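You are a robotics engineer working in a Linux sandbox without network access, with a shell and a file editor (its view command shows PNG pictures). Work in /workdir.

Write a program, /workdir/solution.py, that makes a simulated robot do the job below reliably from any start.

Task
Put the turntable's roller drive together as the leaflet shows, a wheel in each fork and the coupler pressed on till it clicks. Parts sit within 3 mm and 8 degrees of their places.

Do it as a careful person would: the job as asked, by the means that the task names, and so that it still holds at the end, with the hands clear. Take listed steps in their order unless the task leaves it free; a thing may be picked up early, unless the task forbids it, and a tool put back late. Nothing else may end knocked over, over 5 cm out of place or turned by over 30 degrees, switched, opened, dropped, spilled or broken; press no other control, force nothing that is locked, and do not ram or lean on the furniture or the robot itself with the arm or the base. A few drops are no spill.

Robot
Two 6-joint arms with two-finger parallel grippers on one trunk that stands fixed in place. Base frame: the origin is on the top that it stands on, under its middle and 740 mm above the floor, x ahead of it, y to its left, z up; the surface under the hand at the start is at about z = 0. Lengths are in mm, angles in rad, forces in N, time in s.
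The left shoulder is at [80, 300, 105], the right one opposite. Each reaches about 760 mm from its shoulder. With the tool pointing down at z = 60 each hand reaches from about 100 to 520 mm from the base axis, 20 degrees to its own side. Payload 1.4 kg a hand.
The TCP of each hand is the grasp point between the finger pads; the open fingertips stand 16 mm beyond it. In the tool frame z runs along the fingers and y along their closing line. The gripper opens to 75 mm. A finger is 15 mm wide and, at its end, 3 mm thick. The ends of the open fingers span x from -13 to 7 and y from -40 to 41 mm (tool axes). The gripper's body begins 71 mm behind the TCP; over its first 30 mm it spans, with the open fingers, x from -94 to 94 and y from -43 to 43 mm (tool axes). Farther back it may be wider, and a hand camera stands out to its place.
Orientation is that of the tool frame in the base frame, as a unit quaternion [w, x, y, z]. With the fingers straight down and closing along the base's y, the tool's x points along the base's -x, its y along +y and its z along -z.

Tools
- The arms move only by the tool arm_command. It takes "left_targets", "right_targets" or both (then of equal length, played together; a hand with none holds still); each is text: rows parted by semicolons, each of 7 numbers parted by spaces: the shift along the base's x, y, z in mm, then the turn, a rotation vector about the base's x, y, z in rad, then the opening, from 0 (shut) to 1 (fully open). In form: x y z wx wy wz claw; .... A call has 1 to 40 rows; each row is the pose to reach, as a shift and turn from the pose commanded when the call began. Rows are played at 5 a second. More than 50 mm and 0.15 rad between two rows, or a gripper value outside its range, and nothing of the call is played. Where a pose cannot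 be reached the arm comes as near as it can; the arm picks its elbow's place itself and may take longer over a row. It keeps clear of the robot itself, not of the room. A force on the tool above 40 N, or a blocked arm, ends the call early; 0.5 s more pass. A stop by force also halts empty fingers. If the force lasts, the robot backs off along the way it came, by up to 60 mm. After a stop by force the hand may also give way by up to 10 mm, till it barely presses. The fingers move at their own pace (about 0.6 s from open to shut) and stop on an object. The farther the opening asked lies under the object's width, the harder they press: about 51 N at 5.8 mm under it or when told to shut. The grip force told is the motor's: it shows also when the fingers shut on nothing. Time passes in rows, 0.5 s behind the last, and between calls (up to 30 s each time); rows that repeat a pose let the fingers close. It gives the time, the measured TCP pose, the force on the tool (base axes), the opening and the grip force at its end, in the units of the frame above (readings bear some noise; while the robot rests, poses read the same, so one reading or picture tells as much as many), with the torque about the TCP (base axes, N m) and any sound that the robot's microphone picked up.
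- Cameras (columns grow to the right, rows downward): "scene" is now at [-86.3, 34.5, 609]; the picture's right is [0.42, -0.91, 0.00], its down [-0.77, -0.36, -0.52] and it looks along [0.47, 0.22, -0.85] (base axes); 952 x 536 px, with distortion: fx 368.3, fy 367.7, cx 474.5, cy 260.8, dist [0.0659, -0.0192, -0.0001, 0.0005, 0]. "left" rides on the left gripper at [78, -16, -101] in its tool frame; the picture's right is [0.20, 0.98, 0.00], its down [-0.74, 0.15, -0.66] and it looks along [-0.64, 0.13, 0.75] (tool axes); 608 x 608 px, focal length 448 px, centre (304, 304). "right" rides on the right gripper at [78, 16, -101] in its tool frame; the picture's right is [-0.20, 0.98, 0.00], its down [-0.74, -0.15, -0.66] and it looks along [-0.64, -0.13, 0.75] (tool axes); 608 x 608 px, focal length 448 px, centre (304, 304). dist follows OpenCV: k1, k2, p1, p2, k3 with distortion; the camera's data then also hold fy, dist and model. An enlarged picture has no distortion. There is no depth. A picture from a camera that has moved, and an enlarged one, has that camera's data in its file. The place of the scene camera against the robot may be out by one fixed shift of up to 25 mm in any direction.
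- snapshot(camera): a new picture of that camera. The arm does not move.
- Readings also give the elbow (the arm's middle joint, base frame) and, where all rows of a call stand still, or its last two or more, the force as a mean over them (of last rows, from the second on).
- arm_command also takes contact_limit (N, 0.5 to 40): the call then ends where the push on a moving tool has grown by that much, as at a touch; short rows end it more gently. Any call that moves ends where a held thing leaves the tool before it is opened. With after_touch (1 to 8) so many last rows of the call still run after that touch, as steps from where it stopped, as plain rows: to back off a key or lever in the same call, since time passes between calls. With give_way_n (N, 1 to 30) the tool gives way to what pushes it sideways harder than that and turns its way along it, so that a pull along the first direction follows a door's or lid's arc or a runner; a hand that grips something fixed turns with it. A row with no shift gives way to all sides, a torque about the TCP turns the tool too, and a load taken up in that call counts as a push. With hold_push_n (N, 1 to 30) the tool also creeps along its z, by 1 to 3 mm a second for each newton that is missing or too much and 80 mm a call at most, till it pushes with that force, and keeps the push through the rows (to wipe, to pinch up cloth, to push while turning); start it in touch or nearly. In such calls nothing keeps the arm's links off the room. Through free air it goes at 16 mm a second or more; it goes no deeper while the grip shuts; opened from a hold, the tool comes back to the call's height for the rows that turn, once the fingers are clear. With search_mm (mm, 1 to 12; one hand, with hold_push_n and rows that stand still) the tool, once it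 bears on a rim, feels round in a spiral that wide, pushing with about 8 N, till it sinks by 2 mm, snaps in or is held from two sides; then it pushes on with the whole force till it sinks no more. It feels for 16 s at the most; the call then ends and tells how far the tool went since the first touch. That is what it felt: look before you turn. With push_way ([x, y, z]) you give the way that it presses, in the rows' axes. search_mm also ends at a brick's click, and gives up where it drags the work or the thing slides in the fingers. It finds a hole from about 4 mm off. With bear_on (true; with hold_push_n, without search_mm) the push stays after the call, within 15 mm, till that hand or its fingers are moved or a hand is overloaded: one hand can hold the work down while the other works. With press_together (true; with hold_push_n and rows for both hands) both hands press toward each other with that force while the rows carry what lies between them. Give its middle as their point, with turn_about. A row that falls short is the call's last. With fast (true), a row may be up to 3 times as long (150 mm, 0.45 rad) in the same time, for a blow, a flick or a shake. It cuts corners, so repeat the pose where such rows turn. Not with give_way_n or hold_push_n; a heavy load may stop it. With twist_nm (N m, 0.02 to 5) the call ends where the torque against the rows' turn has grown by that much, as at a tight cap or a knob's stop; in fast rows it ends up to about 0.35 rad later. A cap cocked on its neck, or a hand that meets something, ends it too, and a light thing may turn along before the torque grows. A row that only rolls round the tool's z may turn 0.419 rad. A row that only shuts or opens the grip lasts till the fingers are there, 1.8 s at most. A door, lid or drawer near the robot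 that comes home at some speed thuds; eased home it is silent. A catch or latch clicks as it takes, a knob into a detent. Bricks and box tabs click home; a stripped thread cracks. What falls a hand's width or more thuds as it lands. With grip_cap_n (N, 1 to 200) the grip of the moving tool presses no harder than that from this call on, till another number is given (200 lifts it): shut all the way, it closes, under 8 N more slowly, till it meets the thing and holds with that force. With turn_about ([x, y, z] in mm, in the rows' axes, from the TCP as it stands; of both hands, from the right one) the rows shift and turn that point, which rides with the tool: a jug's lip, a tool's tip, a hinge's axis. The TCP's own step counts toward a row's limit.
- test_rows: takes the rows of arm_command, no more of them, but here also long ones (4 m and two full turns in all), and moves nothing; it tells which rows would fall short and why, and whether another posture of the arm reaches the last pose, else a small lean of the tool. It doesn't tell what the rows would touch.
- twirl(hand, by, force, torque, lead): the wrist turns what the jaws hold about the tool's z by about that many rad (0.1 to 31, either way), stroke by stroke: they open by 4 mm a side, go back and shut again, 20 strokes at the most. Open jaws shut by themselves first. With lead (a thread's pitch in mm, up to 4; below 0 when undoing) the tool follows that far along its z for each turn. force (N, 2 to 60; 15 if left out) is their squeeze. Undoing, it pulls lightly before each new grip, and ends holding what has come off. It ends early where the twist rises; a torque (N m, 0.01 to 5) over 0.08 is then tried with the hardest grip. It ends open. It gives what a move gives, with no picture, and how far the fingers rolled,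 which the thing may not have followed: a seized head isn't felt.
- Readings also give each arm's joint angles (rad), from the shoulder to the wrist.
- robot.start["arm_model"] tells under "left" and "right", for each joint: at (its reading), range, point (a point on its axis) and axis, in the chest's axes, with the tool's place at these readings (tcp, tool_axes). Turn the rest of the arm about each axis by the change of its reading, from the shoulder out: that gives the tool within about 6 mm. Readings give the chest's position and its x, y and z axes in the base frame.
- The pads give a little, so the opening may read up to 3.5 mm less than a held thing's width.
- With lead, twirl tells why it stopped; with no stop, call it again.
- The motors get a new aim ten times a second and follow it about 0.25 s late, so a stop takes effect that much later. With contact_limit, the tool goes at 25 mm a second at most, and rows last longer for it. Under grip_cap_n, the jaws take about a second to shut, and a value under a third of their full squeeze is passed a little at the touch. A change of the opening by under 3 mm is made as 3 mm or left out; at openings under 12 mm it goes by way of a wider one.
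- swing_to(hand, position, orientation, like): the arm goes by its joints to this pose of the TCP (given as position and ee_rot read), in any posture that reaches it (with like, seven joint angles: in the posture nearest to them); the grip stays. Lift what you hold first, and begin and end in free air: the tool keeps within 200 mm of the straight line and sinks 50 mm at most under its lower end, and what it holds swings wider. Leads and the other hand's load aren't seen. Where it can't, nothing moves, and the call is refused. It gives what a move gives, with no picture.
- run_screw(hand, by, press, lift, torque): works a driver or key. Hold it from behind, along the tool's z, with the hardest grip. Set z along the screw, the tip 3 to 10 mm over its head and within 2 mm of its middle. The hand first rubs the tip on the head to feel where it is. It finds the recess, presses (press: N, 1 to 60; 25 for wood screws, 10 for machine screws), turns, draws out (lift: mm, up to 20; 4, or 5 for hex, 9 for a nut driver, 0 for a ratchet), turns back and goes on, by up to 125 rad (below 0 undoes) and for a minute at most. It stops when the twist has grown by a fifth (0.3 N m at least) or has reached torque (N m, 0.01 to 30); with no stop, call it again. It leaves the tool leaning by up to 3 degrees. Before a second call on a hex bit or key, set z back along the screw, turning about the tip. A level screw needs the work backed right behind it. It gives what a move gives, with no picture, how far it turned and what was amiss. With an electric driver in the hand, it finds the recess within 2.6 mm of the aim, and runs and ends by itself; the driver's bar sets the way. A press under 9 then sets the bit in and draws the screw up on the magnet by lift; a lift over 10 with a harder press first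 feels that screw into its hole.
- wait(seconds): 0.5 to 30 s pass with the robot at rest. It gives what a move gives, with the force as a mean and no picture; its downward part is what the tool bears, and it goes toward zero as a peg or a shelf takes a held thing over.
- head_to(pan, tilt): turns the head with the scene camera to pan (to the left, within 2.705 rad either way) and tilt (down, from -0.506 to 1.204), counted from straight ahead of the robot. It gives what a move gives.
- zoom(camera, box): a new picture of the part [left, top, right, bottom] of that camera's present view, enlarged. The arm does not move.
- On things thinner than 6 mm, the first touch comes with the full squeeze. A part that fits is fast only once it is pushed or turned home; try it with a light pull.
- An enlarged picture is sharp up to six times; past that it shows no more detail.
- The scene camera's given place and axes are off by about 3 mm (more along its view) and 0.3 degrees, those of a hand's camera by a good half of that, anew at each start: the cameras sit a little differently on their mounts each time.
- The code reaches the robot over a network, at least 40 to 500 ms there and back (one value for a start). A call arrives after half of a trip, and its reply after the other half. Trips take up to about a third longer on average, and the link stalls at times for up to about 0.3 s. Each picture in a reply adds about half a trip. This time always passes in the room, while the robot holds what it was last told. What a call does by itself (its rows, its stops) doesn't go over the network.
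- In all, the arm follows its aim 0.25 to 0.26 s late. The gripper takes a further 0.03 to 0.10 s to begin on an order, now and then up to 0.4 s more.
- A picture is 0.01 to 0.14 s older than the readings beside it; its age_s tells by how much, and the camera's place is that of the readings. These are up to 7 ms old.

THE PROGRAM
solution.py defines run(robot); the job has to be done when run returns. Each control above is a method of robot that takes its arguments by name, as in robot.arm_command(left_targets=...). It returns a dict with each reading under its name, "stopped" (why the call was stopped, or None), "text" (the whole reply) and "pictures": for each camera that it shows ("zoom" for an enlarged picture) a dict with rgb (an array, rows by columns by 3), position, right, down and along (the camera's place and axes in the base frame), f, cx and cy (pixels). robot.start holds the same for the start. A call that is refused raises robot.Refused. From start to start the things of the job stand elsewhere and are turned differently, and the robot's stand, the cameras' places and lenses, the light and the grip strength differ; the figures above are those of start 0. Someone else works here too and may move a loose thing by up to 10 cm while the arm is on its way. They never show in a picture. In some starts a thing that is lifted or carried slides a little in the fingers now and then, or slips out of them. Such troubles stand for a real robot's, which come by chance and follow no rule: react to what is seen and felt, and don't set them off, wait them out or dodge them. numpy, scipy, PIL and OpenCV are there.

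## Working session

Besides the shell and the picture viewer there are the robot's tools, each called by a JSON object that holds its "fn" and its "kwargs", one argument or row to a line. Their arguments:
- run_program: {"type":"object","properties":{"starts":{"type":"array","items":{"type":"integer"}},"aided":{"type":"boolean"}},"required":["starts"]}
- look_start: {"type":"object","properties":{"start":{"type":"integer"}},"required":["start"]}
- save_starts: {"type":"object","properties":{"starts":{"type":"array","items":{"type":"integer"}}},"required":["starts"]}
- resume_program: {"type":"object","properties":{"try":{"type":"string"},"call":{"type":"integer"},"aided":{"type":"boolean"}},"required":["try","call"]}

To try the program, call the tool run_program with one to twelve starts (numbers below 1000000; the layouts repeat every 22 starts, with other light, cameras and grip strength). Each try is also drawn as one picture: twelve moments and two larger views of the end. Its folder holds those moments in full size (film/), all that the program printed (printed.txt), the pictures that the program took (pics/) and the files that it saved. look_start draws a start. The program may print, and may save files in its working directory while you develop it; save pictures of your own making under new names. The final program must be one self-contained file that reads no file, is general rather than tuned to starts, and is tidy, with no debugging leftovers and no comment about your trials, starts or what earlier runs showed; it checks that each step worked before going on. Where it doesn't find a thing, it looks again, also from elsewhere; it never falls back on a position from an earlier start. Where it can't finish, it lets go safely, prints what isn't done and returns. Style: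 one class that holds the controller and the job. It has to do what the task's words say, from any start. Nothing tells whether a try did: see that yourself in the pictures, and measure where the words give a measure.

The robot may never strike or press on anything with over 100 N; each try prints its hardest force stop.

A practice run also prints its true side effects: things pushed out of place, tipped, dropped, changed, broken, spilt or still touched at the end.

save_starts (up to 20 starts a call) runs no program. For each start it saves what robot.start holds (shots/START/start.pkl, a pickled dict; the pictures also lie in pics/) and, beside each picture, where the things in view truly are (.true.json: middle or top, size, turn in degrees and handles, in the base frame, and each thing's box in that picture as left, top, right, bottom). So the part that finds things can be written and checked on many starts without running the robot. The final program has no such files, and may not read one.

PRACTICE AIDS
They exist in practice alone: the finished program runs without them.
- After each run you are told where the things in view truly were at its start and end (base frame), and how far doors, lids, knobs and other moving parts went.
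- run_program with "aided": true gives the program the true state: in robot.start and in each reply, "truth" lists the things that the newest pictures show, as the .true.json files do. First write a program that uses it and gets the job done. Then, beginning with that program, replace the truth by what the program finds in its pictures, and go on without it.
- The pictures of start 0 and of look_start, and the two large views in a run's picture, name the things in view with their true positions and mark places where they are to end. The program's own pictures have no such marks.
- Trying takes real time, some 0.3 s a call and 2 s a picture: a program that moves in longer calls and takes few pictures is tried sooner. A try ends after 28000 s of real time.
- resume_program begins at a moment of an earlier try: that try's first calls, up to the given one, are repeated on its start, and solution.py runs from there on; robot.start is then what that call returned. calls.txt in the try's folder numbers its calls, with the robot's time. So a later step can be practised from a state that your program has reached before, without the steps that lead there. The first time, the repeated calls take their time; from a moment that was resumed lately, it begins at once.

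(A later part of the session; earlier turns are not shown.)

```bash
cd /workdir; cat src/a_geometry.py src/b_vision.py
```

```text
"""Puts the turntable's roller drive together: guide over the boss, a wheel in each fork, coupler on the shaft.

The scene camera finds the parts. Every grasp and every insertion is then steered by the hand's own camera,
which measures the held part and its place from the same spot, by fitting their outlines to its pictures.
Lengths are in mm, forces in N; a pose is a 4x4 matrix, in the base frame unless its name says otherwise.
"""
import re
from contextlib import suppress
from itertools import product
from types import SimpleNamespace as Record

import cv2
import numpy as np
from numpy.linalg import inv, norm
from scipy.spatial.transform import Rotation


# ---------------------------------------------------------------- poses

def frame(rotation, at=(0, 0, 0)):
    """The pose, or stack of poses, with this rotation matrix and origin."""
    rotation, at = np.asarray(rotation, float), np.asarray(at, float)
    pose = np.zeros(np.broadcast_shapes(rotation.shape[:-2], at.shape[:-1]) + (4, 4))
    pose[..., :3, :3], pose[..., :3, 3], pose[..., 3, 3] = rotation, at, 1
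    return pose


def shift(x=0, y=0, z=0):
    return frame(np.eye(3), np.stack(np.broadcast_arrays(x, y, z), -1))


def turn(axis, degrees):
    """A turn, or a stack of turns, about "x", "y" or "z"."""
    vector = np.multiply.outer(np.radians(degrees), np.eye(3)["xyz".index(axis)])
    return frame(Rotation.from_rotvec(vector).as_matrix())


def carry(pose, points):
    return points @ np.swapaxes(pose[..., :3, :3], -1, -2) + pose[..., None, :3, 3]


def difference(goal, pose):
    """The shift and the rotation vector that take `pose` to `goal`."""
    rotation = goal[..., :3, :3] @ np.swapaxes(pose[..., :3, :3], -1, -2)
    return np.concatenate([goal[..., :3, 3] - pose[..., :3, 3], Rotation.from_matrix(rotation).as_rotvec()], -1)


def moved(pose, step):
    """The pose after a shift and a turn about its own origin."""
    return frame(Rotation.from_rotvec(step[3:]).as_matrix() @ pose[:3, :3], pose[:3, 3] + step[:3])


def pairs(first, second):
    """Every pose of the first stack followed by every pose of the second."""
    return (np.reshape(first, (-1, 1, 4, 4)) @ second).reshape(-1, 4, 4)


def angle(cosine):
    return np.degrees(np.arccos(np.clip(cosine, -1, 1)))


def heading(pose):
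    return np.degrees(np.arctan2(pose[1, 0], pose[0, 0]))


# ---------------------------------------------------------------- shapes, each a list of convex solids

def block(xs, ys, zs):
    return np.array(list(product(xs, ys, zs)), float)


def lathe(*profile, sides=40):
    """The solid that the (radius, height) points sweep round z."""
    around = np.arange(sides) * 2 * np.pi / sides
    return np.vstack([np.c_[r * np.cos(around), r * np.sin(around), np.full(sides, z)] for r, z in profile])


def placed(poses, solids):
    return [carry(pose, solid) for pose in np.reshape(poses, (-1, 4, 4)) for solid in solids]


def guide_arm():
    solids = [block((18, 72), (-5.8, 5.8), (2.1, 7.05))]
    solids += [block((70.55, 89.35), (side * 10.8, side * 13.45), (2.1, 4.2)) for side in (1, -1)]
    for bar in ((70.55, 73.85), (86.05, 89.35)):
        solids.append(block(bar, (-10.4, 10.4), (2.1, 7.8)))
        prong = np.vstack([block(bar, (2.65, 6.85), (7, 12.25)), block(bar, (4.25, 6.85), (14.7,))])
        solids += [prong, prong * (1, -1, 1)]
    return solids


def fingers(opening):
    """Both fingers, in the tool's frame."""
    sections = [np.array([[back, inner, z], [front, inner, z], [ridge, outer, z], [.6 * back + .1 * ridge, outer, z]])
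                for z, back, front, ridge, inner, outer in
                ((16, -5.8, 6.3, 4.75, 0, 2.5), (15, -7.4, 7, 5.45, 0, 3), (-10.8, -29.3, 8.5, 5.9, .6, 7.25),
                 (-45, -60, 11, 8.4, 3.1, 19.1), (-70, -65, 13, 5.1, 3.1, 30.4))]
    return [(np.vstack(sections[a:b]) + (0, opening / 2, 0)) * (1, side, 1)
            for side in (1, -1) for a, b in ((0, 3), (2, 4), (3, 5))]


THIRDS = turn("z", [0, 120, 240])
DOWN = turn("y", 180)
FORKS = THIRDS @ shift(79.95, 0, -2)    # where the wheels sit, in the guide's frame
FLOOR = 34                          # the floor of the plinth's dish, over the table
PINCH = shift(0.5, 0, 11.5)         # where a held part's origin lies, in the tool's frame
LOBE = np.vstack([block((0,), (-2.5, 2.5), (10, 17.8)), block((15,), (-4.8, 4.8), (10, 17.8))])
STUB = lathe((2.25, 5.3), (2.25, 10.25), (1.95, 10.55), sides=16)

# A kind of thing: `skin` lists its solids by tone, `blob` gives the radii of its core and of the ring of
# background round it, and `rests` the ways in which it can lie, the usual one first. A part's origin is where the fingers pinch it.
GUIDE = Record(
    name="roller guide", width=39.9, squeeze=25, axis="z", tone="brown", blob=(19, 34), enough=0.6, likeness=THIRDS,
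    reach=90, tip_floor=9.5, spread=(0.5, 0.3, 0.3), stages=((32, (3, 3, 3)), (19, (1.2, 1.2, 2))),
    skin=[("dark", placed(shift(z=-13), [lathe((19.85, 0), (19.85, 15.45), (19.35, 15.95))]
                          + placed(THIRDS, guide_arm())))],
    rests=[turn("z", np.arange(0, 120, 5))])
WHEEL = Record(
    name="wheel", width=22, squeeze=25, axis="x", tone="black", blob=(7, 22), enough=0.6, likeness=turn("z", [0, 180]),
    reach=12, tip_floor=2.5, spread=(1.2, 90, 2), stages=((26, (2.5, 2.5, 3)), (16.5, (0.45, 1.2, 1.6))),
    skin=[("black", placed(turn("y", 90), [lathe((10, -5.32), (11, -4.32), (11, 4.32), (10, 5.32))])),
          ("cream", placed(turn("y", 90), [STUB])), ("cream", placed(turn("y", -90), [STUB]))],
    rests=[turn("z", np.arange(0, 180, 20)), turn("z", np.arange(0, 360, 30)) @ turn("y", 56)])
COUPLER = Record(
    name="coupler", width=34, squeeze=45, axis="z", tone="yellow", blob=(13, 30), enough=0.45, likeness=THIRDS,
    reach=18, tip_floor=2, spread=(1.2, 2, 2), stages=((22, (2.5, 2.5, 3)), (12.5, (0.55, 0.55, 1.6))),
    skin=[("gold", placed(shift(z=-7), [lathe((16.7, 0), (17, .3), (17, 10.7), (16.7, 11))]
                          + placed(THIRDS, [LOBE]))),
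          ("relief", placed(shift(z=-7) @ THIRDS, [LOBE[1::2] * (1.015, 1.05, 0.985)]))],
    rests=[turn("z", np.arange(0, 120, 15)), turn("z", np.arange(0, 120, 15)) @ DOWN,
           pairs(turn("z", np.arange(0, 360, 30)) @ turn("y", 90), turn("z", [0, 60]))])
PLINTH = Record(
    name="plinth",
    skin=[("inside", [lathe((75, 0), sides=120)]), ("track", [lathe((85, -.01), sides=120)]),
          ("white", [block(np.linspace(-115, 115, 12), np.linspace(-115, 115, 12), (2, 4.8))])])
LEAFLET = Record(
    name="leaflet",
    skin=[("white", [np.vstack([block((x,), np.linspace(-210, 210, 9), (z,))
                                for x, z in zip(np.linspace(0, 152, 6), np.linspace(0, 263, 6))]),
                     block((0, 192), np.linspace(-210, 210, 9), (0,))])])


def solids_of(kind):
    return [solid for _, solids in kind.skin for solid in solids]


def underside(kind, pose):
    """The height of the thing's lowest point."""
    return carry(pose, np.vstack(solids_of(kind)))[..., 2].min(-1)


def squared(wheel, up):
    """The same wheel, spun about its axle till its z points as nearly along `up` as it can."""
    axle = wheel[:3, 0]
    across = np.cross(up, axle) / norm(np.cross(up, axle))
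    return frame(np.c_[axle, across, np.cross(axle, across)], wheel[:3, 3])


# ---------------------------------------------------------------- pictures

CELL = 3
TABLE_GRID = np.moveaxis(np.mgrid[-200:800:CELL, -850:850:CELL, :1][..., 0], 0, -1).astype(float)


def colours(rgb):
    """Warmth, greenness and lightness, as logarithms, so that a shadow changes only the last."""
    red, green, blue = np.moveaxis(np.log(rgb + 4.0), -1, 0)
    return red - blue, green - (red + blue) / 2, (red + green + blue) / 3


def make_view(picture, camera, white):
    """A picture ready for measuring. Each tone is an image that rises by 1 or more on what has that colour."""
    rgb, middle = picture["rgb"], np.array([picture["cx"], picture["cy"]]) - 0.5
    hidden = np.zeros(rgb.shape[:2], np.uint8)
    if "dist" in picture:
        lens, ideal = (np.array([[picture["f"], 0, middle[0]], [0, picture[fy], middle[1]], [0, 0, 1]])
                       for fy in ("fy", "f"))
        rgb, lit = (cv2.undistort(image, lens, np.array(picture["dist"]), None, ideal) for image in (rgb, hidden + 255))
        hidden[lit < 255] = 1
    rgb = cv2.GaussianBlur(rgb.astype(np.float32), (0, 0), 0.8)
    warm, green, light = colours(rgb)
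    warm, green = cv2.GaussianBlur(warm, (0, 0), 0.7) - float(white[0]), green - float(white[1])
    brown, gold = np.clip(warm / 0.5, -0.2, 1.4), (warm + 2 * green) / 0.6
    track = (warm - 0.6 * light) / 0.2
    tones = {"brown": brown, "dark": brown - 0.9 * light,
             "yellow": (1.5 * gold - 1.75).clip(0, 1.3), "gold": gold.clip(-1.2, 2.4), "relief": (light + warm) / 0.12,
             "black": -light / 0.6 - np.abs(warm + 0.05) / 0.35, "cream": light / 0.6,
             "white": light / 1.5 - np.abs(warm) / 0.5, "track": track, "inside": -track, "blue": -warm / 0.57}
    return Record(camera=camera, focal=picture["f"], middle=middle, bulge=picture.get("dist", [0])[0],
                  rgb=rgb, tones=tones, hidden=hidden)


def in_camera(view, points):
    return (points - view.camera[:3, 3]) @ view.camera[:3, :3]


def project(view, points):
    local = in_camera(view, points)
    return local[..., :2] / np.maximum(local[..., 2:], 1) * view.focal + view.middle


def magnification(view, pose):
    """Pixels to the mm at that place."""
    return view.focal / max(in_camera(view, pose[:3, 3])[2], 60)


def sample(image, pixels, outside=None):
    """The image at these pixels; beyond its border, `outside` or else the nearest value."""
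    if not pixels.size:
        return np.zeros(pixels.shape[:-1] + image.shape[2:], image.dtype)
    border = dict(borderMode=cv2.BORDER_REPLICATE) if outside is None else dict(borderValue=outside)
    grid = np.clip(pixels, -3e4, 3e4).astype(np.float32).reshape(len(pixels), -1, 2)
    return cv2.remap(image, grid, None, cv2.INTER_LINEAR, **border).reshape(pixels.shape[:-1] + image.shape[2:])


def hulls(view, solids, pose):
    """For each solid, the corners of its outline, as points of the solid and as pixels."""
    for solid in solids:
        solid = solid[in_camera(view, carry(pose, solid))[:, 2] > 25]
        if len(solid) > 2:
            pixels = project(view, carry(pose, solid))
            order = cv2.convexHull(pixels.astype(np.float32), returnPoints=False)[:, 0]
            yield solid[order], pixels[order]


def shadow(view, solids, pose, margin=0):
    """The pixels that the solids cover, widened by a margin in mm."""
    mask, width = np.zeros_like(view.hidden), int(2 * margin * magnification(view, pose))
    for _, pixels in hulls(view, solids, pose):
        corners = np.round(pixels * 16).astype(np.int32)
        cv2.fillConvexPoly(mask, corners, 1, shift=4)
        if width:
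            cv2.polylines(mask, [corners], True, 1, width, shift=4)
    return mask


def without(view, solids, pose, margin=1):
    """The view with these solids marked as hiding what is behind them."""
    return Record(**{**vars(view), "hidden": view.hidden | shadow(view, solids, pose, margin)})


def outline(view, kind, pose, spacing=4):
    """For each tone of the thing: points on the visible outline, and the outward normals in the picture."""
    hidden, found = view.hidden, []
    for tone, solids in sorted(kind.skin, key=lambda part: norm(in_camera(view, carry(pose, np.vstack(part[1])).mean(0)))):
        points, normals = [np.zeros((0, 3))], [np.zeros((0, 2))]
        for corners, pixels in hulls(view, solids, pose):
            sides, ahead = np.roll(pixels, -1, 0) - pixels, np.roll(corners, -1, 0) - corners
            lengths = norm(sides, axis=1) + 1e-9
            along = np.arange(spacing / 2, lengths.sum(), spacing)
            side = np.searchsorted(np.cumsum(lengths), along)
            points.append(corners[side] + ahead[side] * (1 - (np.cumsum(lengths)[side] - along) / lengths[side])[:, None])
            normals.append(sides[side, ::-1] * (1, -1) / lengths[side, None])
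        points, normals = np.vstack(points), np.vstack(normals)
        pixels, own = project(view, carry(pose, points)), shadow(view, solids, pose)
        shown = sample(hidden, pixels, outside=1) == 0
        points, normals, pixels = points[shown], normals[shown], pixels[shown]
        free = (sample(own | view.hidden, pixels[:, None] + normals[:, None] * [[2], [4]], outside=1) == 0).all(1)
        found.append((tone, points[free], normals[free]))
        if kind is not PLINTH:
            hidden = hidden | own
    return found


def strength(tone, rise):
    """How well a rise of the tone suits an edge. The track is faint, so that a steep rise is something else."""
    rise = np.abs(rise) if tone == "relief" else rise
    return np.minimum(rise, 2.6 - rise if tone in ("track", "inside") else 1.3).clip(-1, 1.3)


def edges(view, tone, pixels, normals, reach):
    """How far along each normal the thing's edge lies, to a fraction of a pixel, and whether there is one."""
    steps = np.arange(-reach - 3, reach + 4.0)
    total = np.cumsum(sample(view.tones[tone], pixels[:, None] + steps[:, None] * normals[:, None]), 1)
    total = np.c_[np.zeros(len(total)), total]
    rise = (total[:, 3:-4] - total[:, :-7] - total[:, 7:] + total[:, 4:-3]) / 3
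    rise = np.abs(rise) if tone == "relief" else rise
    peak = rise >= cv2.dilate(rise, np.ones((1, 7)))
    score = np.where(peak, strength(tone, rise), -1)
    best = np.argmax(score * np.exp(-0.5 * (steps[3:-3] / reach) ** 2), 1)
    offset, across = steps[3:-3][best], np.arange(-3, 3.1, 0.5)
    for _ in range(2):
        profile = sample(view.rgb, pixels[:, None] + (offset[:, None] + across)[..., None] * normals[:, None])
        profile = profile - profile[:, -2:].mean(1, keepdims=True)
        jump = profile[:, :2].mean(1, keepdims=True)
        share = (profile * jump).sum(2) / ((jump ** 2).sum(2) + 1e-6)
        offset = offset + np.clip((share.clip(0, 1).mean(1) - 0.5) * 6.5, -1.5, 1.5)
    return offset, score[np.arange(len(best)), best] > 0.4


def fit(views, kind, pose, slack, tilt, reach=3.0):
    """Moves the pose till the thing's outline lies on the edges in the views.

    `slack` (mm) and `tilt` (degrees) tell how far the pose may be off, along and about its own axes.
    Returns the pose and the share of the outline that the pictures bear out."""
    axes = np.kron(np.eye(2), pose[:3, :3])
    spread = np.r_[np.broadcast_to(slack, 3), np.radians(np.broadcast_to(tilt, 3))]
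    prior, guess = axes @ np.diag(spread ** -2.0) @ axes.T, pose
    for span in (reach, reach, reach / 2, reach / 3, min(reach / 4, 0.7), 0.5):
        marks, count = [], 0
        for view in views:
            pixel_span = max(2, int(span * magnification(view, pose)))
            for tone, points, normals in outline(view, kind, pose):
                if len(points):
                    pixels = project(view, carry(pose, points))
                    offset, good = edges(view, tone, pixels, normals, pixel_span)
                    marks.append((view, points[good], (pixels + offset[:, None] * normals)[good], normals[good],
                                  max(0.7, pixel_span / 4), 2.5 if tone == "relief" else 1))
                    count += len(points)
        if sum(len(mark[1]) for mark in marks) < 10:
            return guess, 0.0
        for _ in range(4):
            rows, misses, weights = [], [], []
            for view, points, targets, normals, tolerance, softness in marks:
                points = carry(pose, points)
                local = in_camera(view, points)
                slope = np.c_[normals, -(normals * local[:, :2]).sum(1) / local[:, 2]] * view.focal / local[:, 2:]
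                slope = slope @ view.camera[:3, :3].T
                rows.append(np.c_[slope, np.cross(points - pose[:3, 3], slope)] / softness)
                misses.append(((targets - project(view, points)) * normals).sum(1) / softness)
                weights.append(1 / (1 + (misses[-1] / tolerance) ** 2))
            rows, misses, weights = np.vstack(rows), np.concatenate(misses), np.concatenate(weights)
            weighted = rows.T * weights * min(8, 200 / len(rows))
            pose = moved(pose, np.linalg.solve(weighted @ rows + prior,
                                               weighted @ misses + prior @ difference(guess, pose)))
    return pose, (weights > 0.4).sum() / count


def match(view, kind, poses, span, step):
    """Slides each pose over the level round it; returns them at their best places, the best first."""
    slide = np.arange(-span, span + step / 2, step)
    slides = block(slide, slide, (0,))
    results = []
    for pose in poses:
        total, scale = np.zeros(len(slides)), magnification(view, pose)
        parts = outline(view, kind, pose, max(2, step * scale))
        for tone, points, normals in parts:
            pixels = project(view, carry(pose, points) + slides[:, None])
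            inner, outer = (sample(view.tones[tone], pixels + side * max(1.2, 0.8 * step * scale) * normals)
                            for side in (-1, 1))
            total += (strength(tone, inner - outer) * (sample(view.hidden, pixels, outside=1) == 0)).sum(1)
        count = sum(len(points) for _, points, _ in parts)
        results.append((total.max() / (count + 5), shift(*slides[total.argmax()]) @ pose))
    return [pose for _, pose in sorted(results, key=lambda result: -result[0])]


def recognise(view, kind, place, level):
    """The pose of a part that lies near the place, and how well the picture bears it out."""
    ray = (view.camera[:3, 3] - place) / norm(view.camera[:3, 3] - place)
    depths, pose, support = shift(*np.outer(ray, np.arange(-15, 16, 5))), None, -1
    for rests in kind.rests:
        for trial in match(view, kind, shift(*place[:2], level - underside(kind, rests)) @ rests, 12, 1.5)[:3]:
            for guess in match(view, kind, depths @ trial, 3, 0.75)[:4] if support < 0.8 else ():
                pose, support = max((pose, support), fit([view], kind, guess, 8, 6), key=lambda result: result[1])
        if support > kind.enough:
            break
    wide = Record(**{**vars(view), "middle": view.middle + 300, "hidden": np.pad(view.hidden * 0, 300)})
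    shown, whole = (sum(len(points) for _, points, _ in outline(part, kind, pose)) for part in (view, wide))
    return pose, support * min(1, shown / (0.55 * whole + 1)) * (abs(underside(kind, pose) - level) < 45)


def plan_view(view, tone, height):
    """The tone and its visibility on a grid over the table, as if all that is seen lay at that height."""
    pixels = project(view, TABLE_GRID + (0, 0, height))
    return sample(view.tones[tone], pixels), np.float32(sample(view.hidden, pixels, outside=1) == 0)


def bare_table(view, within=np.inf):
    """The cells of the grid that the view shows as bare table, within that distance of the camera."""
    blue, shown = plan_view(view, "blue", 0)
    bare = np.uint8((blue > 0.6) & (shown > 0) & (norm(TABLE_GRID - view.camera[:3, 3], axis=-1) < within))
    return cv2.morphologyEx(bare, cv2.MORPH_OPEN, np.ones((9, 9)))


def room_in(cells):
    """How far each of the cells lies from their border."""
    return cv2.distanceTransform(np.pad(cells, 1), cv2.DIST_L2, 5)[1:-1, 1:-1] * CELL


def blobs(view, kind, level):
    """Places on that level where a patch of the part's tone and size stands alone, the clearest first."""
    tone, shown = plan_view(view, kind.tone, level + 10)
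    core, ring = kind.blob
    x, y = np.mgrid[-45:46:CELL, -45:46:CELL]
    radius, sector = np.hypot(x, y), np.floor(np.arctan2(y, x) * 3 / np.pi) % 6

    def mean(image, area):
        kernel = np.float32(area / area.sum())
        cover = cv2.filter2D(shown, -1, kernel)
        return np.where(cover > 0.4, cv2.filter2D(image * shown, -1, kernel) / np.maximum(cover, 0.4), np.nan)

    band = np.abs(radius - ring) <= 1.5 * CELL
    inner = mean(tone, radius <= core)
    contrast = np.nan_to_num(inner - mean(tone, band))
    alone = np.nan_to_num(inner - np.fmax.reduce([mean(tone, band & (sector == k)) for k in range(6)]))
    peaks = (contrast > 0.4) & (contrast >= cv2.dilate(contrast, np.ones((2 * core // CELL + 1,) * 2)))
    if level == 0:
        peaks &= mean(plan_view(view, "blue", 10)[0], band) > 0.3
    return (TABLE_GRID[peaks] + (0, 0, level + 10))[np.argsort(-(alone + 0.2 * contrast)[peaks])]
```

```bash
cd /workdir; cat src/c_arms.py src/d_control.py
```

```text
# ---------------------------------------------------------------- arms

JOINTS = [0, 1, 3, 4, 5, 6]
FRICTION_LAG = np.array([4.5, 10, 9, 9.5, 9, 6]) / 1000        # rad, by which a moving joint trails its command
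STRAIGHTEST_ELBOW = 0.3
FULL_OPENING = 75
HOVER = 50

# Obstacles are upright boxes: a pose, the half sizes, and a radius by which the box grows sideways.
MAST = [(shift(z=40), (0, 0, 40), 62), (shift(z=90), (0, 0, 17), 40), (turn("y", -8), (0, 0, 650), 22)]
ARM_BASES = [(shift(60, y), half, radius) for y in (300, -300) for half, radius in (((0, 0, 115), 48), ((17, 100, 48), 19))]


def make_arm(start, side):
    """An arm's kinematics and its state.

    A posture is its joint readings plus their estimated errors, `bias`; `trim` is added to commands against sag.
    `shunned` lists postures that the robot would not take."""
    model, picture = start["arm_model"][side], start["pictures"][side]
    axes, chest = np.array(model["axis"])[JOINTS], np.array(start["chest position"])
    tool = frame(Rotation.from_quat(np.roll(start[side + "_ee_rot"], -1)).as_matrix(), start[side + "_position"])
    limits = np.array(model["range"])[JOINTS].T
    limits[0, 2] = STRAIGHTEST_ELBOW
    return Record(side=side, axes=axes / norm(axes, axis=1)[:, None], points=np.array(model["point"])[JOINTS] + chest,
                  zero=np.array(model["at"])[JOINTS], limits=limits, shunned=np.zeros((0, 6)),
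                  tool=frame(Rotation.from_matrix(np.transpose(model["tool_axes"])).as_matrix(), model["tcp"] + chest),
                  eye=inv(tool) @ camera_pose(picture), calibrated=False,
                  bias=np.zeros(6), trim=np.array([0, -0.004, 0, 0, 0, 0]), doubt=np.eye(6) * np.radians(1.5) ** 2,
                  reading=None, command=None, push=0, width=FULL_OPENING, opening=FULL_OPENING, load=None)


def camera_pose(picture):
    axes = np.transpose([picture["right"], picture["down"], picture["along"]])
    return frame(Rotation.from_matrix(axes).as_matrix(), picture["position"])


def links(arm, postures):
    """How each link has moved from where the arm's model has it."""
    frames = [np.eye(4)]
    for axis, point, change in zip(arm.axes, arm.points, np.transpose(postures - arm.zero)):
        rotation = Rotation.from_rotvec(np.multiply.outer(change, axis)).as_matrix()
        frames.append(frames[-1] @ frame(rotation, point - rotation @ point))
    return frames[1:]


def posture_of(arm):
    return arm.reading + arm.bias


def tool_of(arm, postures=None):
    return links(arm, posture_of(arm) if postures is None else postures)[-1] @ arm.tool


def jacobian(arm, frames, point):
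    """The shift and turn of a point that rides with the tool, for a turn of each joint."""
    columns = []
    for link, axis, pivot in zip(frames, arm.axes, arm.points):
        axis = link[..., :3, :3] @ axis
        columns.append(np.concatenate([np.cross(axis, point - carry(link, pivot[None])[..., 0, :]), axis], -1))
    return np.stack(columns, -1)


def solve(arm, tools, postures=None):
    """Postures for a stack of tool poses, and by how much each falls short (a degree counts as 3.5 mm)."""
    low, high = arm.limits + arm.bias + [[0.03], [-0.03]]
    if postures is None:
        out = carry(tools, np.array([[-44.0, 0, 0]]))[:, 0] - arm.points[0]
        bearing = np.arctan2(out[:, 1], out[:, 0])
        roll = (np.arctan2(-tools[:, 0, 1], tools[:, 1, 1]) - bearing + np.pi) % (2 * np.pi) - np.pi
        postures = np.c_[-bearing, np.tile([0.5, 1.5, 1.1, np.pi / 2], (len(tools), 1)), roll]
    scale = np.r_[1, 1, 1, 200, 200, 200]
    for _ in range(15):
        postures = np.clip(postures, low, high)
        frames = links(arm, postures)
        now = frames[-1] @ arm.tool
        miss = difference(tools, now) * scale
        if np.abs(miss).max() < 0.02:
            break
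        slopes = jacobian(arm, frames, now[:, :3, 3]) * scale[:, None]
        back = np.swapaxes(slopes, 1, 2)
        step = np.linalg.solve(back @ slopes + 10 * np.eye(6), back @ miss[..., None])[..., 0]
        postures = postures + step / np.maximum(1, np.abs(step).max(1, keepdims=True) / 0.5)
    return np.clip(postures, low, high), norm(miss, axis=1)


def miss_of(arm, goal, leeway):
    """How far the pinch is from its goal, in units of the leeway along the tool's axes."""
    pinch = tool_of(arm) @ PINCH
    miss = difference(goal @ PINCH, pinch)
    return np.hypot(norm(miss[:3] @ pinch[:3, :3] / leeway), norm(miss[3:]) / 0.06)


def arm_spheres(arm, postures):
    """Spheres that cover the gripper's body, its camera, the wrist and the forearm: centres and radii."""
    frames = links(arm, postures)
    hand = np.array([(x, y, -86, 26) for x in (-72, -44, -16) for y in (-24, 24)]
                    + [(-44, 0, -125, 33), (-44, 0, -165, 33), (30, 0, -108, 14), (*arm.eye[:3, 3], 19)])
    forearm = arm.points[2] + np.outer([0.2, 0.45, 0.7, 1], arm.points[3] - arm.points[2])
    centres = [carry(frames[5] @ arm.tool, hand[:, :3]), carry(frames[3], arm.points[4:5] + 20 * arm.axes[4]),
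               carry(frames[2], forearm)]
    return np.concatenate(centres, -2), np.r_[hand[:, 3], 42, 70, 60, 50, 42]


def finger_points(opening):
    """Points along the fingers' edges, in the tool's frame."""
    corners = np.vstack(fingers(opening))
    return np.unique(np.vstack([corners] + [piece[-4:] * share + piece[-8:-4] * (1 - share)
                                            for piece in fingers(opening) for share in (0.33, 0.67)]), axis=0)


def gaps(points, obstacles):
    """Each point's distance from the nearest obstacle."""
    nearest = np.inf
    for pose, half, radius in obstacles:
        beyond = np.maximum(np.abs((points - pose[:3, 3]) @ pose[:3, :3]) - half, 0)
        sideways = np.maximum(np.hypot(beyond[..., 0], beyond[..., 1]) - radius, 0)
        nearest = np.minimum(nearest, np.hypot(sideways, beyond[..., 2]))
    return nearest


def skew(kind, held):
    """By how many degrees a part, posed in the tool's frame, is turned from the way in which it is best held."""
    return angle(np.abs(held[..., 0, 0]) if kind is WHEEL else -held[..., 2, 2])


def lean(tools):
    return angle(-tools[..., 2, 2])


STEPS = [(GUIDE, 0), (WHEEL, 0), (WHEEL, 1), (WHEEL, 2), (COUPLER, 0)]
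MOST_PUSH = 31


class Assembler:
    """The controller and the job. A step that goes wrong raises RuntimeError and is tried afresh."""

    def __init__(self, robot):
        self.robot = robot
        self.arms = [make_arm(robot.start, side) for side in ("left", "right")]
        self.main = self.arms[0]
        self.white = {}
        for camera, picture in robot.start["pictures"].items():
            warm, green, _ = colours(cv2.blur(picture["rgb"], (5, 5)))
            known, tint = (warm < np.percentile(warm, 20), 0.58) if camera == "scene" else (np.s_[540:600, 150:500], 0.06)
            self.white[camera] = np.median(warm[known]) + tint, np.median(green[known])
        self.scene_error = np.eye(4)
        self.plinth = self.leaflet = None
        self.guide = shift(z=13)            # the seated guide's pose in the plinth's frame
        self.seated = set()                 # the steps whose parts were seen in their places
        self.clicked = self.setback = self.unsure = False
        self.read(robot.start)

    # ------------------------------------------------------------ moving

    def read(self, reply):
        for arm in self.arms:
            arm.reading = np.array(reply[arm.side + "_joint angles"])[JOINTS]
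            arm.width, arm.push = reply[arm.side + "_grip_width"], reply[arm.side + "_wrist_force"][2]
        for sound in re.findall("snap|click|pop", str(reply.get("heard"))):
            self.clicked = sound != "pop"

    def rows_for(self, arm, steps):
        text = "; ".join(" ".join(f"{value:.5f}" for value in (*step, arm.opening / FULL_OPENING)) for step in steps)
        return {arm.side + "_targets": text}

    def steps_to(self, arm, commands):
        """Rows count from the last command. When that is not known, a swing on the spot sets it anew."""
        if arm.command is None:
            here, arm.command = tool_of(arm, arm.reading), arm.reading
            with suppress(self.robot.Refused):
                self.read(self.robot.swing_to(
                    hand=arm.side, position=here[:3, 3].tolist(), like=np.insert(arm.reading, 2, 0).tolist(),
                    orientation=np.roll(Rotation.from_matrix(here[:3, :3]).as_quat(), 1).tolist()))
        return difference(tool_of(arm, commands), tool_of(arm, arm.command))

    def send(self, arm, steps, end, **options):
        """Plays rows up to the command `end`, and checks that the arm got there with what it held."""
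        reply = self.robot.arm_command(**self.rows_for(arm, steps), **options)
        self.read(reply)
        trouble = reply["stopped"] or ("out of reach" if "out of reach" in reply["text"] else None)
        arm.command = None if trouble else end
        if trouble:
            self.read(self.robot.wait(seconds=1))
        if arm.load and arm.width < arm.load.kind.width - 8:
            name, arm.load, arm.command = arm.load.kind.name, None, None
            raise RuntimeError(f"the {name} slipped out of the fingers")
        if trouble:
            arm.shunned = np.vstack([arm.shunned, posture_of(arm)])
            raise RuntimeError(f"the {arm.side} arm was stopped: {trouble}")

    def drive(self, arm, postures):
        """Commands these postures, one a row."""
        for first in range(0, len(postures), 40):
            commands = postures[first:first + 40] - arm.bias + arm.trim
            self.send(arm, self.steps_to(arm, commands), commands[-1])

    def allows(self, arm, postures):
        """Asks the robot whether it would go down through these postures; if not, the planner shuns them."""
        steps = self.steps_to(arm, np.linspace(posture_of(arm), postures[0], 6)[1:] - arm.bias)
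        steps = np.vstack([steps, self.steps_to(arm, postures[1:] - arm.bias)])
        if "no clear posture" not in self.robot.test_rows(**self.rows_for(arm, steps))["text"]:
            return True
        arm.shunned = np.vstack([arm.shunned, postures[-1]])
        return False

    def follow(self, arm, postures, pace=12):
        """Moves through the postures at `pace` mm a row. Each joint's command leads it by what friction holds back."""
        path = [posture_of(arm)]
        for posture in postures:
            step = difference(tool_of(arm, posture), tool_of(arm, path[-1]))
            rows = max(norm(step[:3]) / pace, norm(step[3:]) / 0.08, np.abs(posture - path[-1]).max() / 0.08)
            path += list(np.linspace(path[-1], posture, int(rows) + 2)[1:])
        self.drive(arm, path[1:] + np.clip(np.diff(path, axis=0) / 0.001, -1, 1) * FRICTION_LAG)

    def posture_for(self, arm, goal):
        postures, short = solve(arm, goal[None], posture_of(arm)[None])
        if short[0] > 10:
            raise RuntimeError(f"the {arm.side} arm cannot reach its goal")
        return postures[0]

    def ease(self, arm, goal):
        """A slow, short move with a slight tremor that dies away, so that friction leaves no joint short of its aim.

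        Returns what the joints still lack."""
        end = self.posture_for(arm, goal)
        rows = int(norm((goal - tool_of(arm))[:3, 3]) / 0.8) + 1
        path = np.vstack([np.linspace(posture_of(arm), end, rows + 1)[1:], np.tile(end, (11, 1))])
        tremor = np.r_[np.full(rows, 2.8), np.linspace(2.8, 0.3, 10), 0] * (-1) ** np.arange(rows + 11)
        self.drive(arm, path + np.outer(tremor, FRICTION_LAG * (1, 1, -1, 1, 1, 1)))
        return end - posture_of(arm)

    def reach(self, arm, goal, leeway):
        """A straight move through free air, eased in if the readings put the pinch outside the leeway of its goal."""
        if miss_of(arm, goal, (4, 4, 4)) > 1:
            self.follow(arm, [self.posture_for(arm, goal)])
        if miss_of(arm, goal, leeway) > 1:
            lack = self.ease(arm, goal)
            arm.trim = np.clip(arm.trim + 0.5 * lack, -0.02, 0.02)

    def rise(self, arm, height):
        self.follow(arm, solve(arm, shift(z=[height]) @ tool_of(arm), posture_of(arm)[None])[0])

    def grip(self, arm, opening, **options):
        arm.opening = opening
        self.send(arm, np.zeros((2, 6)), arm.command, **options)

    # ------------------------------------------------------------ planning

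    def crowding(self, arm, postures, opening, passing=False):
        """How near the arm comes to things in each posture: 0 with room to spare, 1 in touch."""
        tips = finger_points(opening)
        obstacles = MAST + ARM_BASES + [(shift(z=22 * passing - 500), (2000, 2000, 500), 0)]
        if self.plinth is not None:
            base = shift(*self.plinth[:2, 3]) @ turn("z", heading(self.plinth))
            obstacles += [(base, (115, 115, FLOOR), 0), (base, (0, 0, FLOOR + 25), 12)]
            obstacles += [(base, (0, 0, FLOOR + 22), 110), (base, (0, 0, FLOOR + 34), 20)] * passing
        if self.leaflet is not None:
            obstacles.append((self.leaflet @ turn("y", 30) @ shift(60, 0, 152), (65, 215, 157), 0))
        for other in self.arms:
            if other is not arm:
                obstacles += [(shift(*centre), (0, 0, radius + 12), radius + 12)
                              for centre, radius in zip(*arm_spheres(other, posture_of(other)))]
        if arm.load and passing:
            tips = np.vstack([tips, carry(arm.load.held, np.vstack(solids_of(arm.load.kind))[::7])])
        centres, radii = arm_spheres(arm, postures)
        margins = 16 if passing else np.interp(tips[:, 2], (-30, 10), (12, 2))
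        shunned = np.abs(postures[:, None] - arm.shunned)[..., :5].max(2).min(1, initial=1) < 0.12
        return np.max([(1 - gaps(carry(tool_of(arm, postures), tips), obstacles) / margins).max(1),
                       (1 - (gaps(centres, obstacles) - radii) / 26).max(1), 0.7 * shunned], 0)

    def rate(self, arm, tools, opening, hover=HOVER):
        """How awkward it is to come down on each tool pose (infinite if impossible), and the postures above them."""
        low, short = solve(arm, tools)
        high, short_above = solve(arm, shift(z=hover) @ tools, low)
        costs = np.full(len(tools), np.inf)
        fine = (short < 0.5) & (short_above < 10)
        if fine.any():
            low = low[fine]
            play = np.abs(low[:, None] - arm.bias - arm.limits).min((1, 2))
            crowd = self.crowding(arm, np.vstack([low, high[fine]]), opening).reshape(2, -1).max(0)
            cost = lean(tools[fine]) ** 2 / 20 + 60 * crowd ** 2 + 200 * (0.2 - play).clip(0) + low[:, 5] ** 2
            costs[fine] = np.where((crowd < 0.62) & (play > 0.06), cost, np.inf)
        return costs, high

    def travel(self, arm, goal):
        """Goes to a posture by the shortest clear route, rising and drawing the hand in as far as that takes."""
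        ends = np.array([posture_of(arm), goal])
        tools = tool_of(arm, ends)
        out = carry(tools, np.array([[-44.0, 0, -165]]))[:, 0] - arm.points[0]
        radii = norm(out[:, :2], axis=1)
        routes = []
        for extra, radius, rolls in product((0, 20, 45, 75), (1000, 320, 250, 200, 160), ((0, 1), (0, 0), (1, 1))):
            up = shift(z=np.maximum(tools[:, 2, 3], tools[:, 2, 3].min() + extra) - tools[:, 2, 3]) @ tools
            inward = np.minimum(radius / radii - 1, 0)
            routes.append(np.vstack([up, shift(*(out[:, :2] * inward[:, None]).T) @ up]))
        count = len(routes)
        vias = solve(arm, np.vstack(routes), np.tile(ends, (2 * count, 1)))[0].reshape(count, 4, 6)
        vias[1::3, 3, 5], vias[2::3, 2, 5] = vias[1::3, 2, 5], vias[2::3, 3, 5]
        corners = np.concatenate([np.tile(ends[0], (count, 1, 1)), vias[:, [0, 2, 3, 1]], np.tile(goal, (count, 1, 1))], 1)
        shares = np.r_[np.linspace(0, 1, 3)[1:], np.linspace(1, 2, 7)[1:], np.linspace(2, 3, 13)[1:],
                       np.linspace(3, 4, 7)[1:], np.linspace(4, 5, 3)[1:]]
        blend = np.array([np.interp(shares, range(6), row) for row in np.eye(6)]).T
        paths = (blend @ corners).reshape(-1, 6)
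        poses = tool_of(arm, paths)
        poses[:, 2, 3] = (tool_of(arm, corners.reshape(-1, 6))[:, 2, 3].reshape(count, 6) @ blend.T).ravel()
        paths = solve(arm, poses, paths)[0].reshape(count, -1, 6)
        crowd = self.crowding(arm, paths[:, 1:-2].reshape(-1, 6), arm.width, passing=True).reshape(count, -1).max(1)
        length = np.abs(np.diff(corners, axis=1)) @ (1, 1, 1, 0.5, 0.5, 0.3)
        best = np.argmin(length.sum(1) + 12 * crowd ** 2)
        if crowd[best] > 0.85:
            arm.shunned = np.vstack([arm.shunned, goal])
            raise RuntimeError(f"the {arm.side} arm has no clear route")
        route = [ends[0]]
        for posture in paths[best]:
            if np.abs(posture - route[-1]).max() > 0.04:
                route.append(posture)
        self.follow(arm, route[1:-1] + [goal], pace=18 if arm.load else 35)

    def park(self, arm, bearing=15):
        """Draws the hand in, on a bearing in degrees that counts outward from straight ahead."""
        spot = shift(*arm.points[0, :2]) @ turn("z", [bearing * np.sign(arm.points[0, 1])]) @ shift(170, 0, 125)
        goal = solve(arm, spot @ DOWN)[0][0]
        if np.abs(goal - posture_of(arm)).max() > 0.1:
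            self.travel(arm, goal)
```

```bash
cd /workdir; cat src/e_seeing.py
```

```text
    # ------------------------------------------------------------ looking

    def picture(self, arm=None, box=None):
        """A view from an arm's camera, in which its fingers count as hiding things, or else from the scene camera."""
        camera = arm.side if arm else "scene"
        reply = self.robot.zoom(camera=camera, box=box) if box else self.robot.snapshot(camera=camera)
        picture = reply["pictures"]["zoom" if box else camera]
        if not arm:
            return make_view(picture, self.scene_error @ camera_pose(picture), self.white[camera])
        view = make_view(picture, tool_of(arm) @ arm.eye, self.white[camera])
        view = without(view, [block((-40, 40), (19, 40), (50,))], view.camera, 0)
        return without(view, fingers(arm.width), tool_of(arm)) if arm.calibrated else view

    def close_up(self, view, arm, place, radius):
        """An enlarged view of what lies within the radius of a place in the view."""
        size = np.array(view.hidden.shape[::-1])
        half = np.clip(radius * magnification(view, shift(*place)), size[1] / 12, size[1] / 2) * size / size[1]
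        middle = project(view, place) - view.middle
        middle = middle * (1 + view.bulge * (middle ** 2).sum() / view.focal ** 2) + view.middle
        middle = np.clip(middle, half, size - half)
        return self.picture(arm, [int(value) for value in (*(middle - half), *(middle + half))])

    def calibrate(self, arm):
        """Finds where the hand's camera truly sits, from its view of the open fingers."""
        tool, view = tool_of(arm), self.picture(arm)
        views = [view, self.close_up(view, arm, carry(tool, np.array([[-5.0, 0, 0]]))[0], 50)]
        seen, support = fit(views, Record(skin=[("black", fingers(arm.width))]), tool, 2, 0.1, reach=4)
        if support < 0.4:
            raise RuntimeError(f"the {arm.side} camera does not make out the fingers")
        arm.eye, arm.calibrated = inv(seen) @ tool @ arm.eye, True

    def learn(self, arm, pose, too_high, spread):
        """Corrects the joint readings by a thing that is known to lie level; returns the correction for its pose.

        `spread` tells how exactly its height (mm) and its slopes about its own x and y (degrees) were measured."""
        before = tool_of(arm)
        slopes = jacobian(arm, links(arm, posture_of(arm)), pose[:3, 3])
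        slopes = np.vstack([slopes[2], pose[:3, :2].T @ slopes[3:]])
        miss = np.r_[-too_high, pose[:3, :2].T @ np.cross(pose[:3, 2], (0, 0, 1))]
        doubt = arm.doubt + np.eye(6) * np.radians(0.1) ** 2
        noise = np.diag(np.r_[spread[0], np.radians(spread[1:])] ** 2)
        gain = doubt @ slopes.T @ inv(slopes @ doubt @ slopes.T + noise)
        arm.bias, arm.doubt = arm.bias + gain @ miss, doubt - gain @ slopes @ doubt
        return tool_of(arm) @ inv(before)

    def see_plinth(self, arm, search=False):
        """Measures the plinth, and the guide on it, with the hand's camera; returns the view."""
        view = self.picture(arm)
        bare = without(view, solids_of(arm.load.kind), tool_of(arm) @ arm.load.held, 3) if arm.load else view
        pose, support = (self.plinth, 0) if search else fit([bare], PLINTH, self.plinth, 4, 1.5, reach=4)
        if support < 0.55:
            trials = match(bare, PLINTH, shift(z=np.arange(-15, 16, 5)) @ self.plinth, 40, 2.5)[:3]
            pose, support = max((fit([bare], PLINTH, trial, 8, 4, reach=8) for trial in trials), key=lambda r: r[1])
            if support < 0.45:
                self.plinth = None
                raise RuntimeError("the plinth is not where it was seen")
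        correction = self.learn(arm, pose, pose[2, 3] - FLOOR, (0.3, 0.15, 0.15))
        view.camera = bare.camera = correction @ view.camera
        self.plinth = correction @ pose
        return view

    def supports(self, view):
        """The plinth's top and the table, each with a view in which all else is hidden, the seated parts too."""
        if self.leaflet is not None:
            view = without(view, solids_of(LEAFLET), self.leaflet, 8)
        for seat in self.plinth @ self.guide @ FORKS[self.filled()]:
            view = without(view, [lathe((14, -12), (14, 12))], seat, 2)
        top = shadow(view, solids_of(PLINTH)[2:], self.plinth)
        return [(FLOOR, Record(**{**vars(view), "hidden": view.hidden | (1 - top)})),
                (0, Record(**{**vars(view), "hidden": view.hidden | top}))]

    def spot(self, kind, view, arm=None, near=None):
        """The pose of a loose part of that kind in the view, or None."""
        places = [place for level, part in self.supports(view) for place in blobs(part, kind, level)[:4 if level == 0 else 2]]
        if near is not None:
            places = sorted((place for place in places if norm(place[:2] - near[:2]) < 150),
                            key=lambda place: norm(place[:2] - near[:2]))
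        for place in places:
            close = self.close_up(view, arm, place, kind.reach + 20)
            pose, support = recognise(close, kind, place, place[2] - 10)
            taken = self.plinth @ self.guide @ FORKS[self.filled()] if kind is WHEEL else []
            if support > kind.enough and all(norm((pose - seat)[:2, 3]) > 24 for seat in taken):
                return pose
        return None

    def survey(self, pan):
        """The scene camera's view, with the head turned that far toward the working arm's side."""
        self.read(self.robot.head_to(pan=pan * np.sign(self.main.points[0, 1]), tilt=1.05))
        return self.picture()

    def lookouts(self):
        """Views, and the arms that take them. The working hand goes wherever the most table is still unseen."""
        arm, other = sorted(self.arms, key=lambda arm: arm is not self.main)
        span = norm(TABLE_GRID[..., :2] - arm.points[0, :2], axis=-1)
        open_ground = gaps(TABLE_GRID, ARM_BASES + MAST + [
            (self.plinth, (115, 115, 50), 15), (self.leaflet @ shift(200), (200, 210, 50), 15)]) > 0
        bare = np.zeros(span.shape, np.uint8)
        for count in range(10):
            if count or self.setback:
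                view = self.picture(arm)
                yield view, arm
                bare |= bare_table(view, 380)
            self.park(other, -45 if count % 6 > 2 else 15)
            for pan in (0.3, -0.55, 0.9) if count % 3 == 0 else (0.3,):
                view = self.survey(pan)
                yield view, None
                bare |= bare_table(view)
            table = cv2.fillConvexPoly(bare * 0, cv2.convexHull(cv2.findNonZero(np.uint8(room_in(bare) > 30))), 1)
            worth = cv2.GaussianBlur(np.float32(open_ground * table * (1 - bare)), (0, 0), 45 / CELL)
            worth *= (room_in(table) > 70) * (span > 120) * (span < 450)
            worth /= 400 + norm(TABLE_GRID[..., :2] - tool_of(arm)[:2, 3], axis=-1)
            place = TABLE_GRID.reshape(-1, 3)[worth.argmax()]
            open_ground &= norm(TABLE_GRID - place, axis=-1) > 80
            with suppress(RuntimeError):
                self.look_at(arm, place[:2])

    def look_at(self, arm, place):
        """Brings the hand to where its camera looks down on a place."""
        self.visit(arm, pairs(shift(*place, 105), turn("z", np.arange(0, 360, 15))) @ shift(-20) @ DOWN, 25)

    def find_plinth(self):
        """Finds the plinth and the leaflet behind it, and has the nearer arm take a close look."""
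        for bearing, pan in product((None, 15, -45), (0.3, -0.3)):
            for arm in self.arms if bearing is not None else ():
                self.park(arm, bearing)
            view = self.survey(pan)
            trials = [pose for y in (-280, 0, 280) for pose in
                      match(view, PLINTH, shift(300, y, FLOOR) @ turn("z", np.arange(0, 90, 9)), 150, 6)[:2]]
            pose, support = max((fit([view], PLINTH, trial, 25, (0.3, 0.3, 8), reach=8) for trial in trials), key=lambda r: r[1])
            if support > 0.55:
                break
        else:
            raise RuntimeError("the plinth is not to be seen")
        drop = shift(z=FLOOR - pose[2, 3])
        self.scene_error, view.camera, pose = drop @ self.scene_error, drop @ view.camera, drop @ pose
        bare = without(view, solids_of(PLINTH), pose, 5)
        trials = [trial for y in (-80, 40, 160) for trial in
                  match(bare, LEAFLET, shift(pose[0, 3] + 190, pose[1, 3] + y) @ turn("z", np.arange(-60, 61, 6)), 66, 6)[:2]]
        self.leaflet = max((fit([bare], LEAFLET, trial, (10, 30, 0.5), (0.3, 0.3, 5), reach=8) for trial in trials),
                           key=lambda r: r[1])[0]
        self.plinth = pose = pose @ turn("z", 90 * round((heading(self.leaflet) - heading(pose)) / 90))
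        arm = self.main = min(self.arms, key=lambda arm: norm(arm.points[0, :2] - pose[:2, 3]))
        self.look_at(arm, pose[:2, 3])
        if not arm.calibrated:
            self.calibrate(arm)
        self.see_plinth(arm, search=True)
        slip = shift(*(self.plinth - pose)[:2, 3])
        self.scene_error, self.leaflet = slip @ self.scene_error, slip @ self.leaflet

    def find(self, kind):
        """Looks for a loose part, with the scene camera and then with the hands' cameras."""
        for view, arm in self.lookouts():
            pose = self.spot(kind, view, arm)
            if pose is not None:
                ray, height = pose[:3, 3] - view.camera[:3, 3], underside(kind, pose)
                return shift(*(ray * (FLOOR * (height > FLOOR / 2) - height) / ray[2])) @ pose
        raise RuntimeError(f"no loose {kind.name} is to be seen")
```

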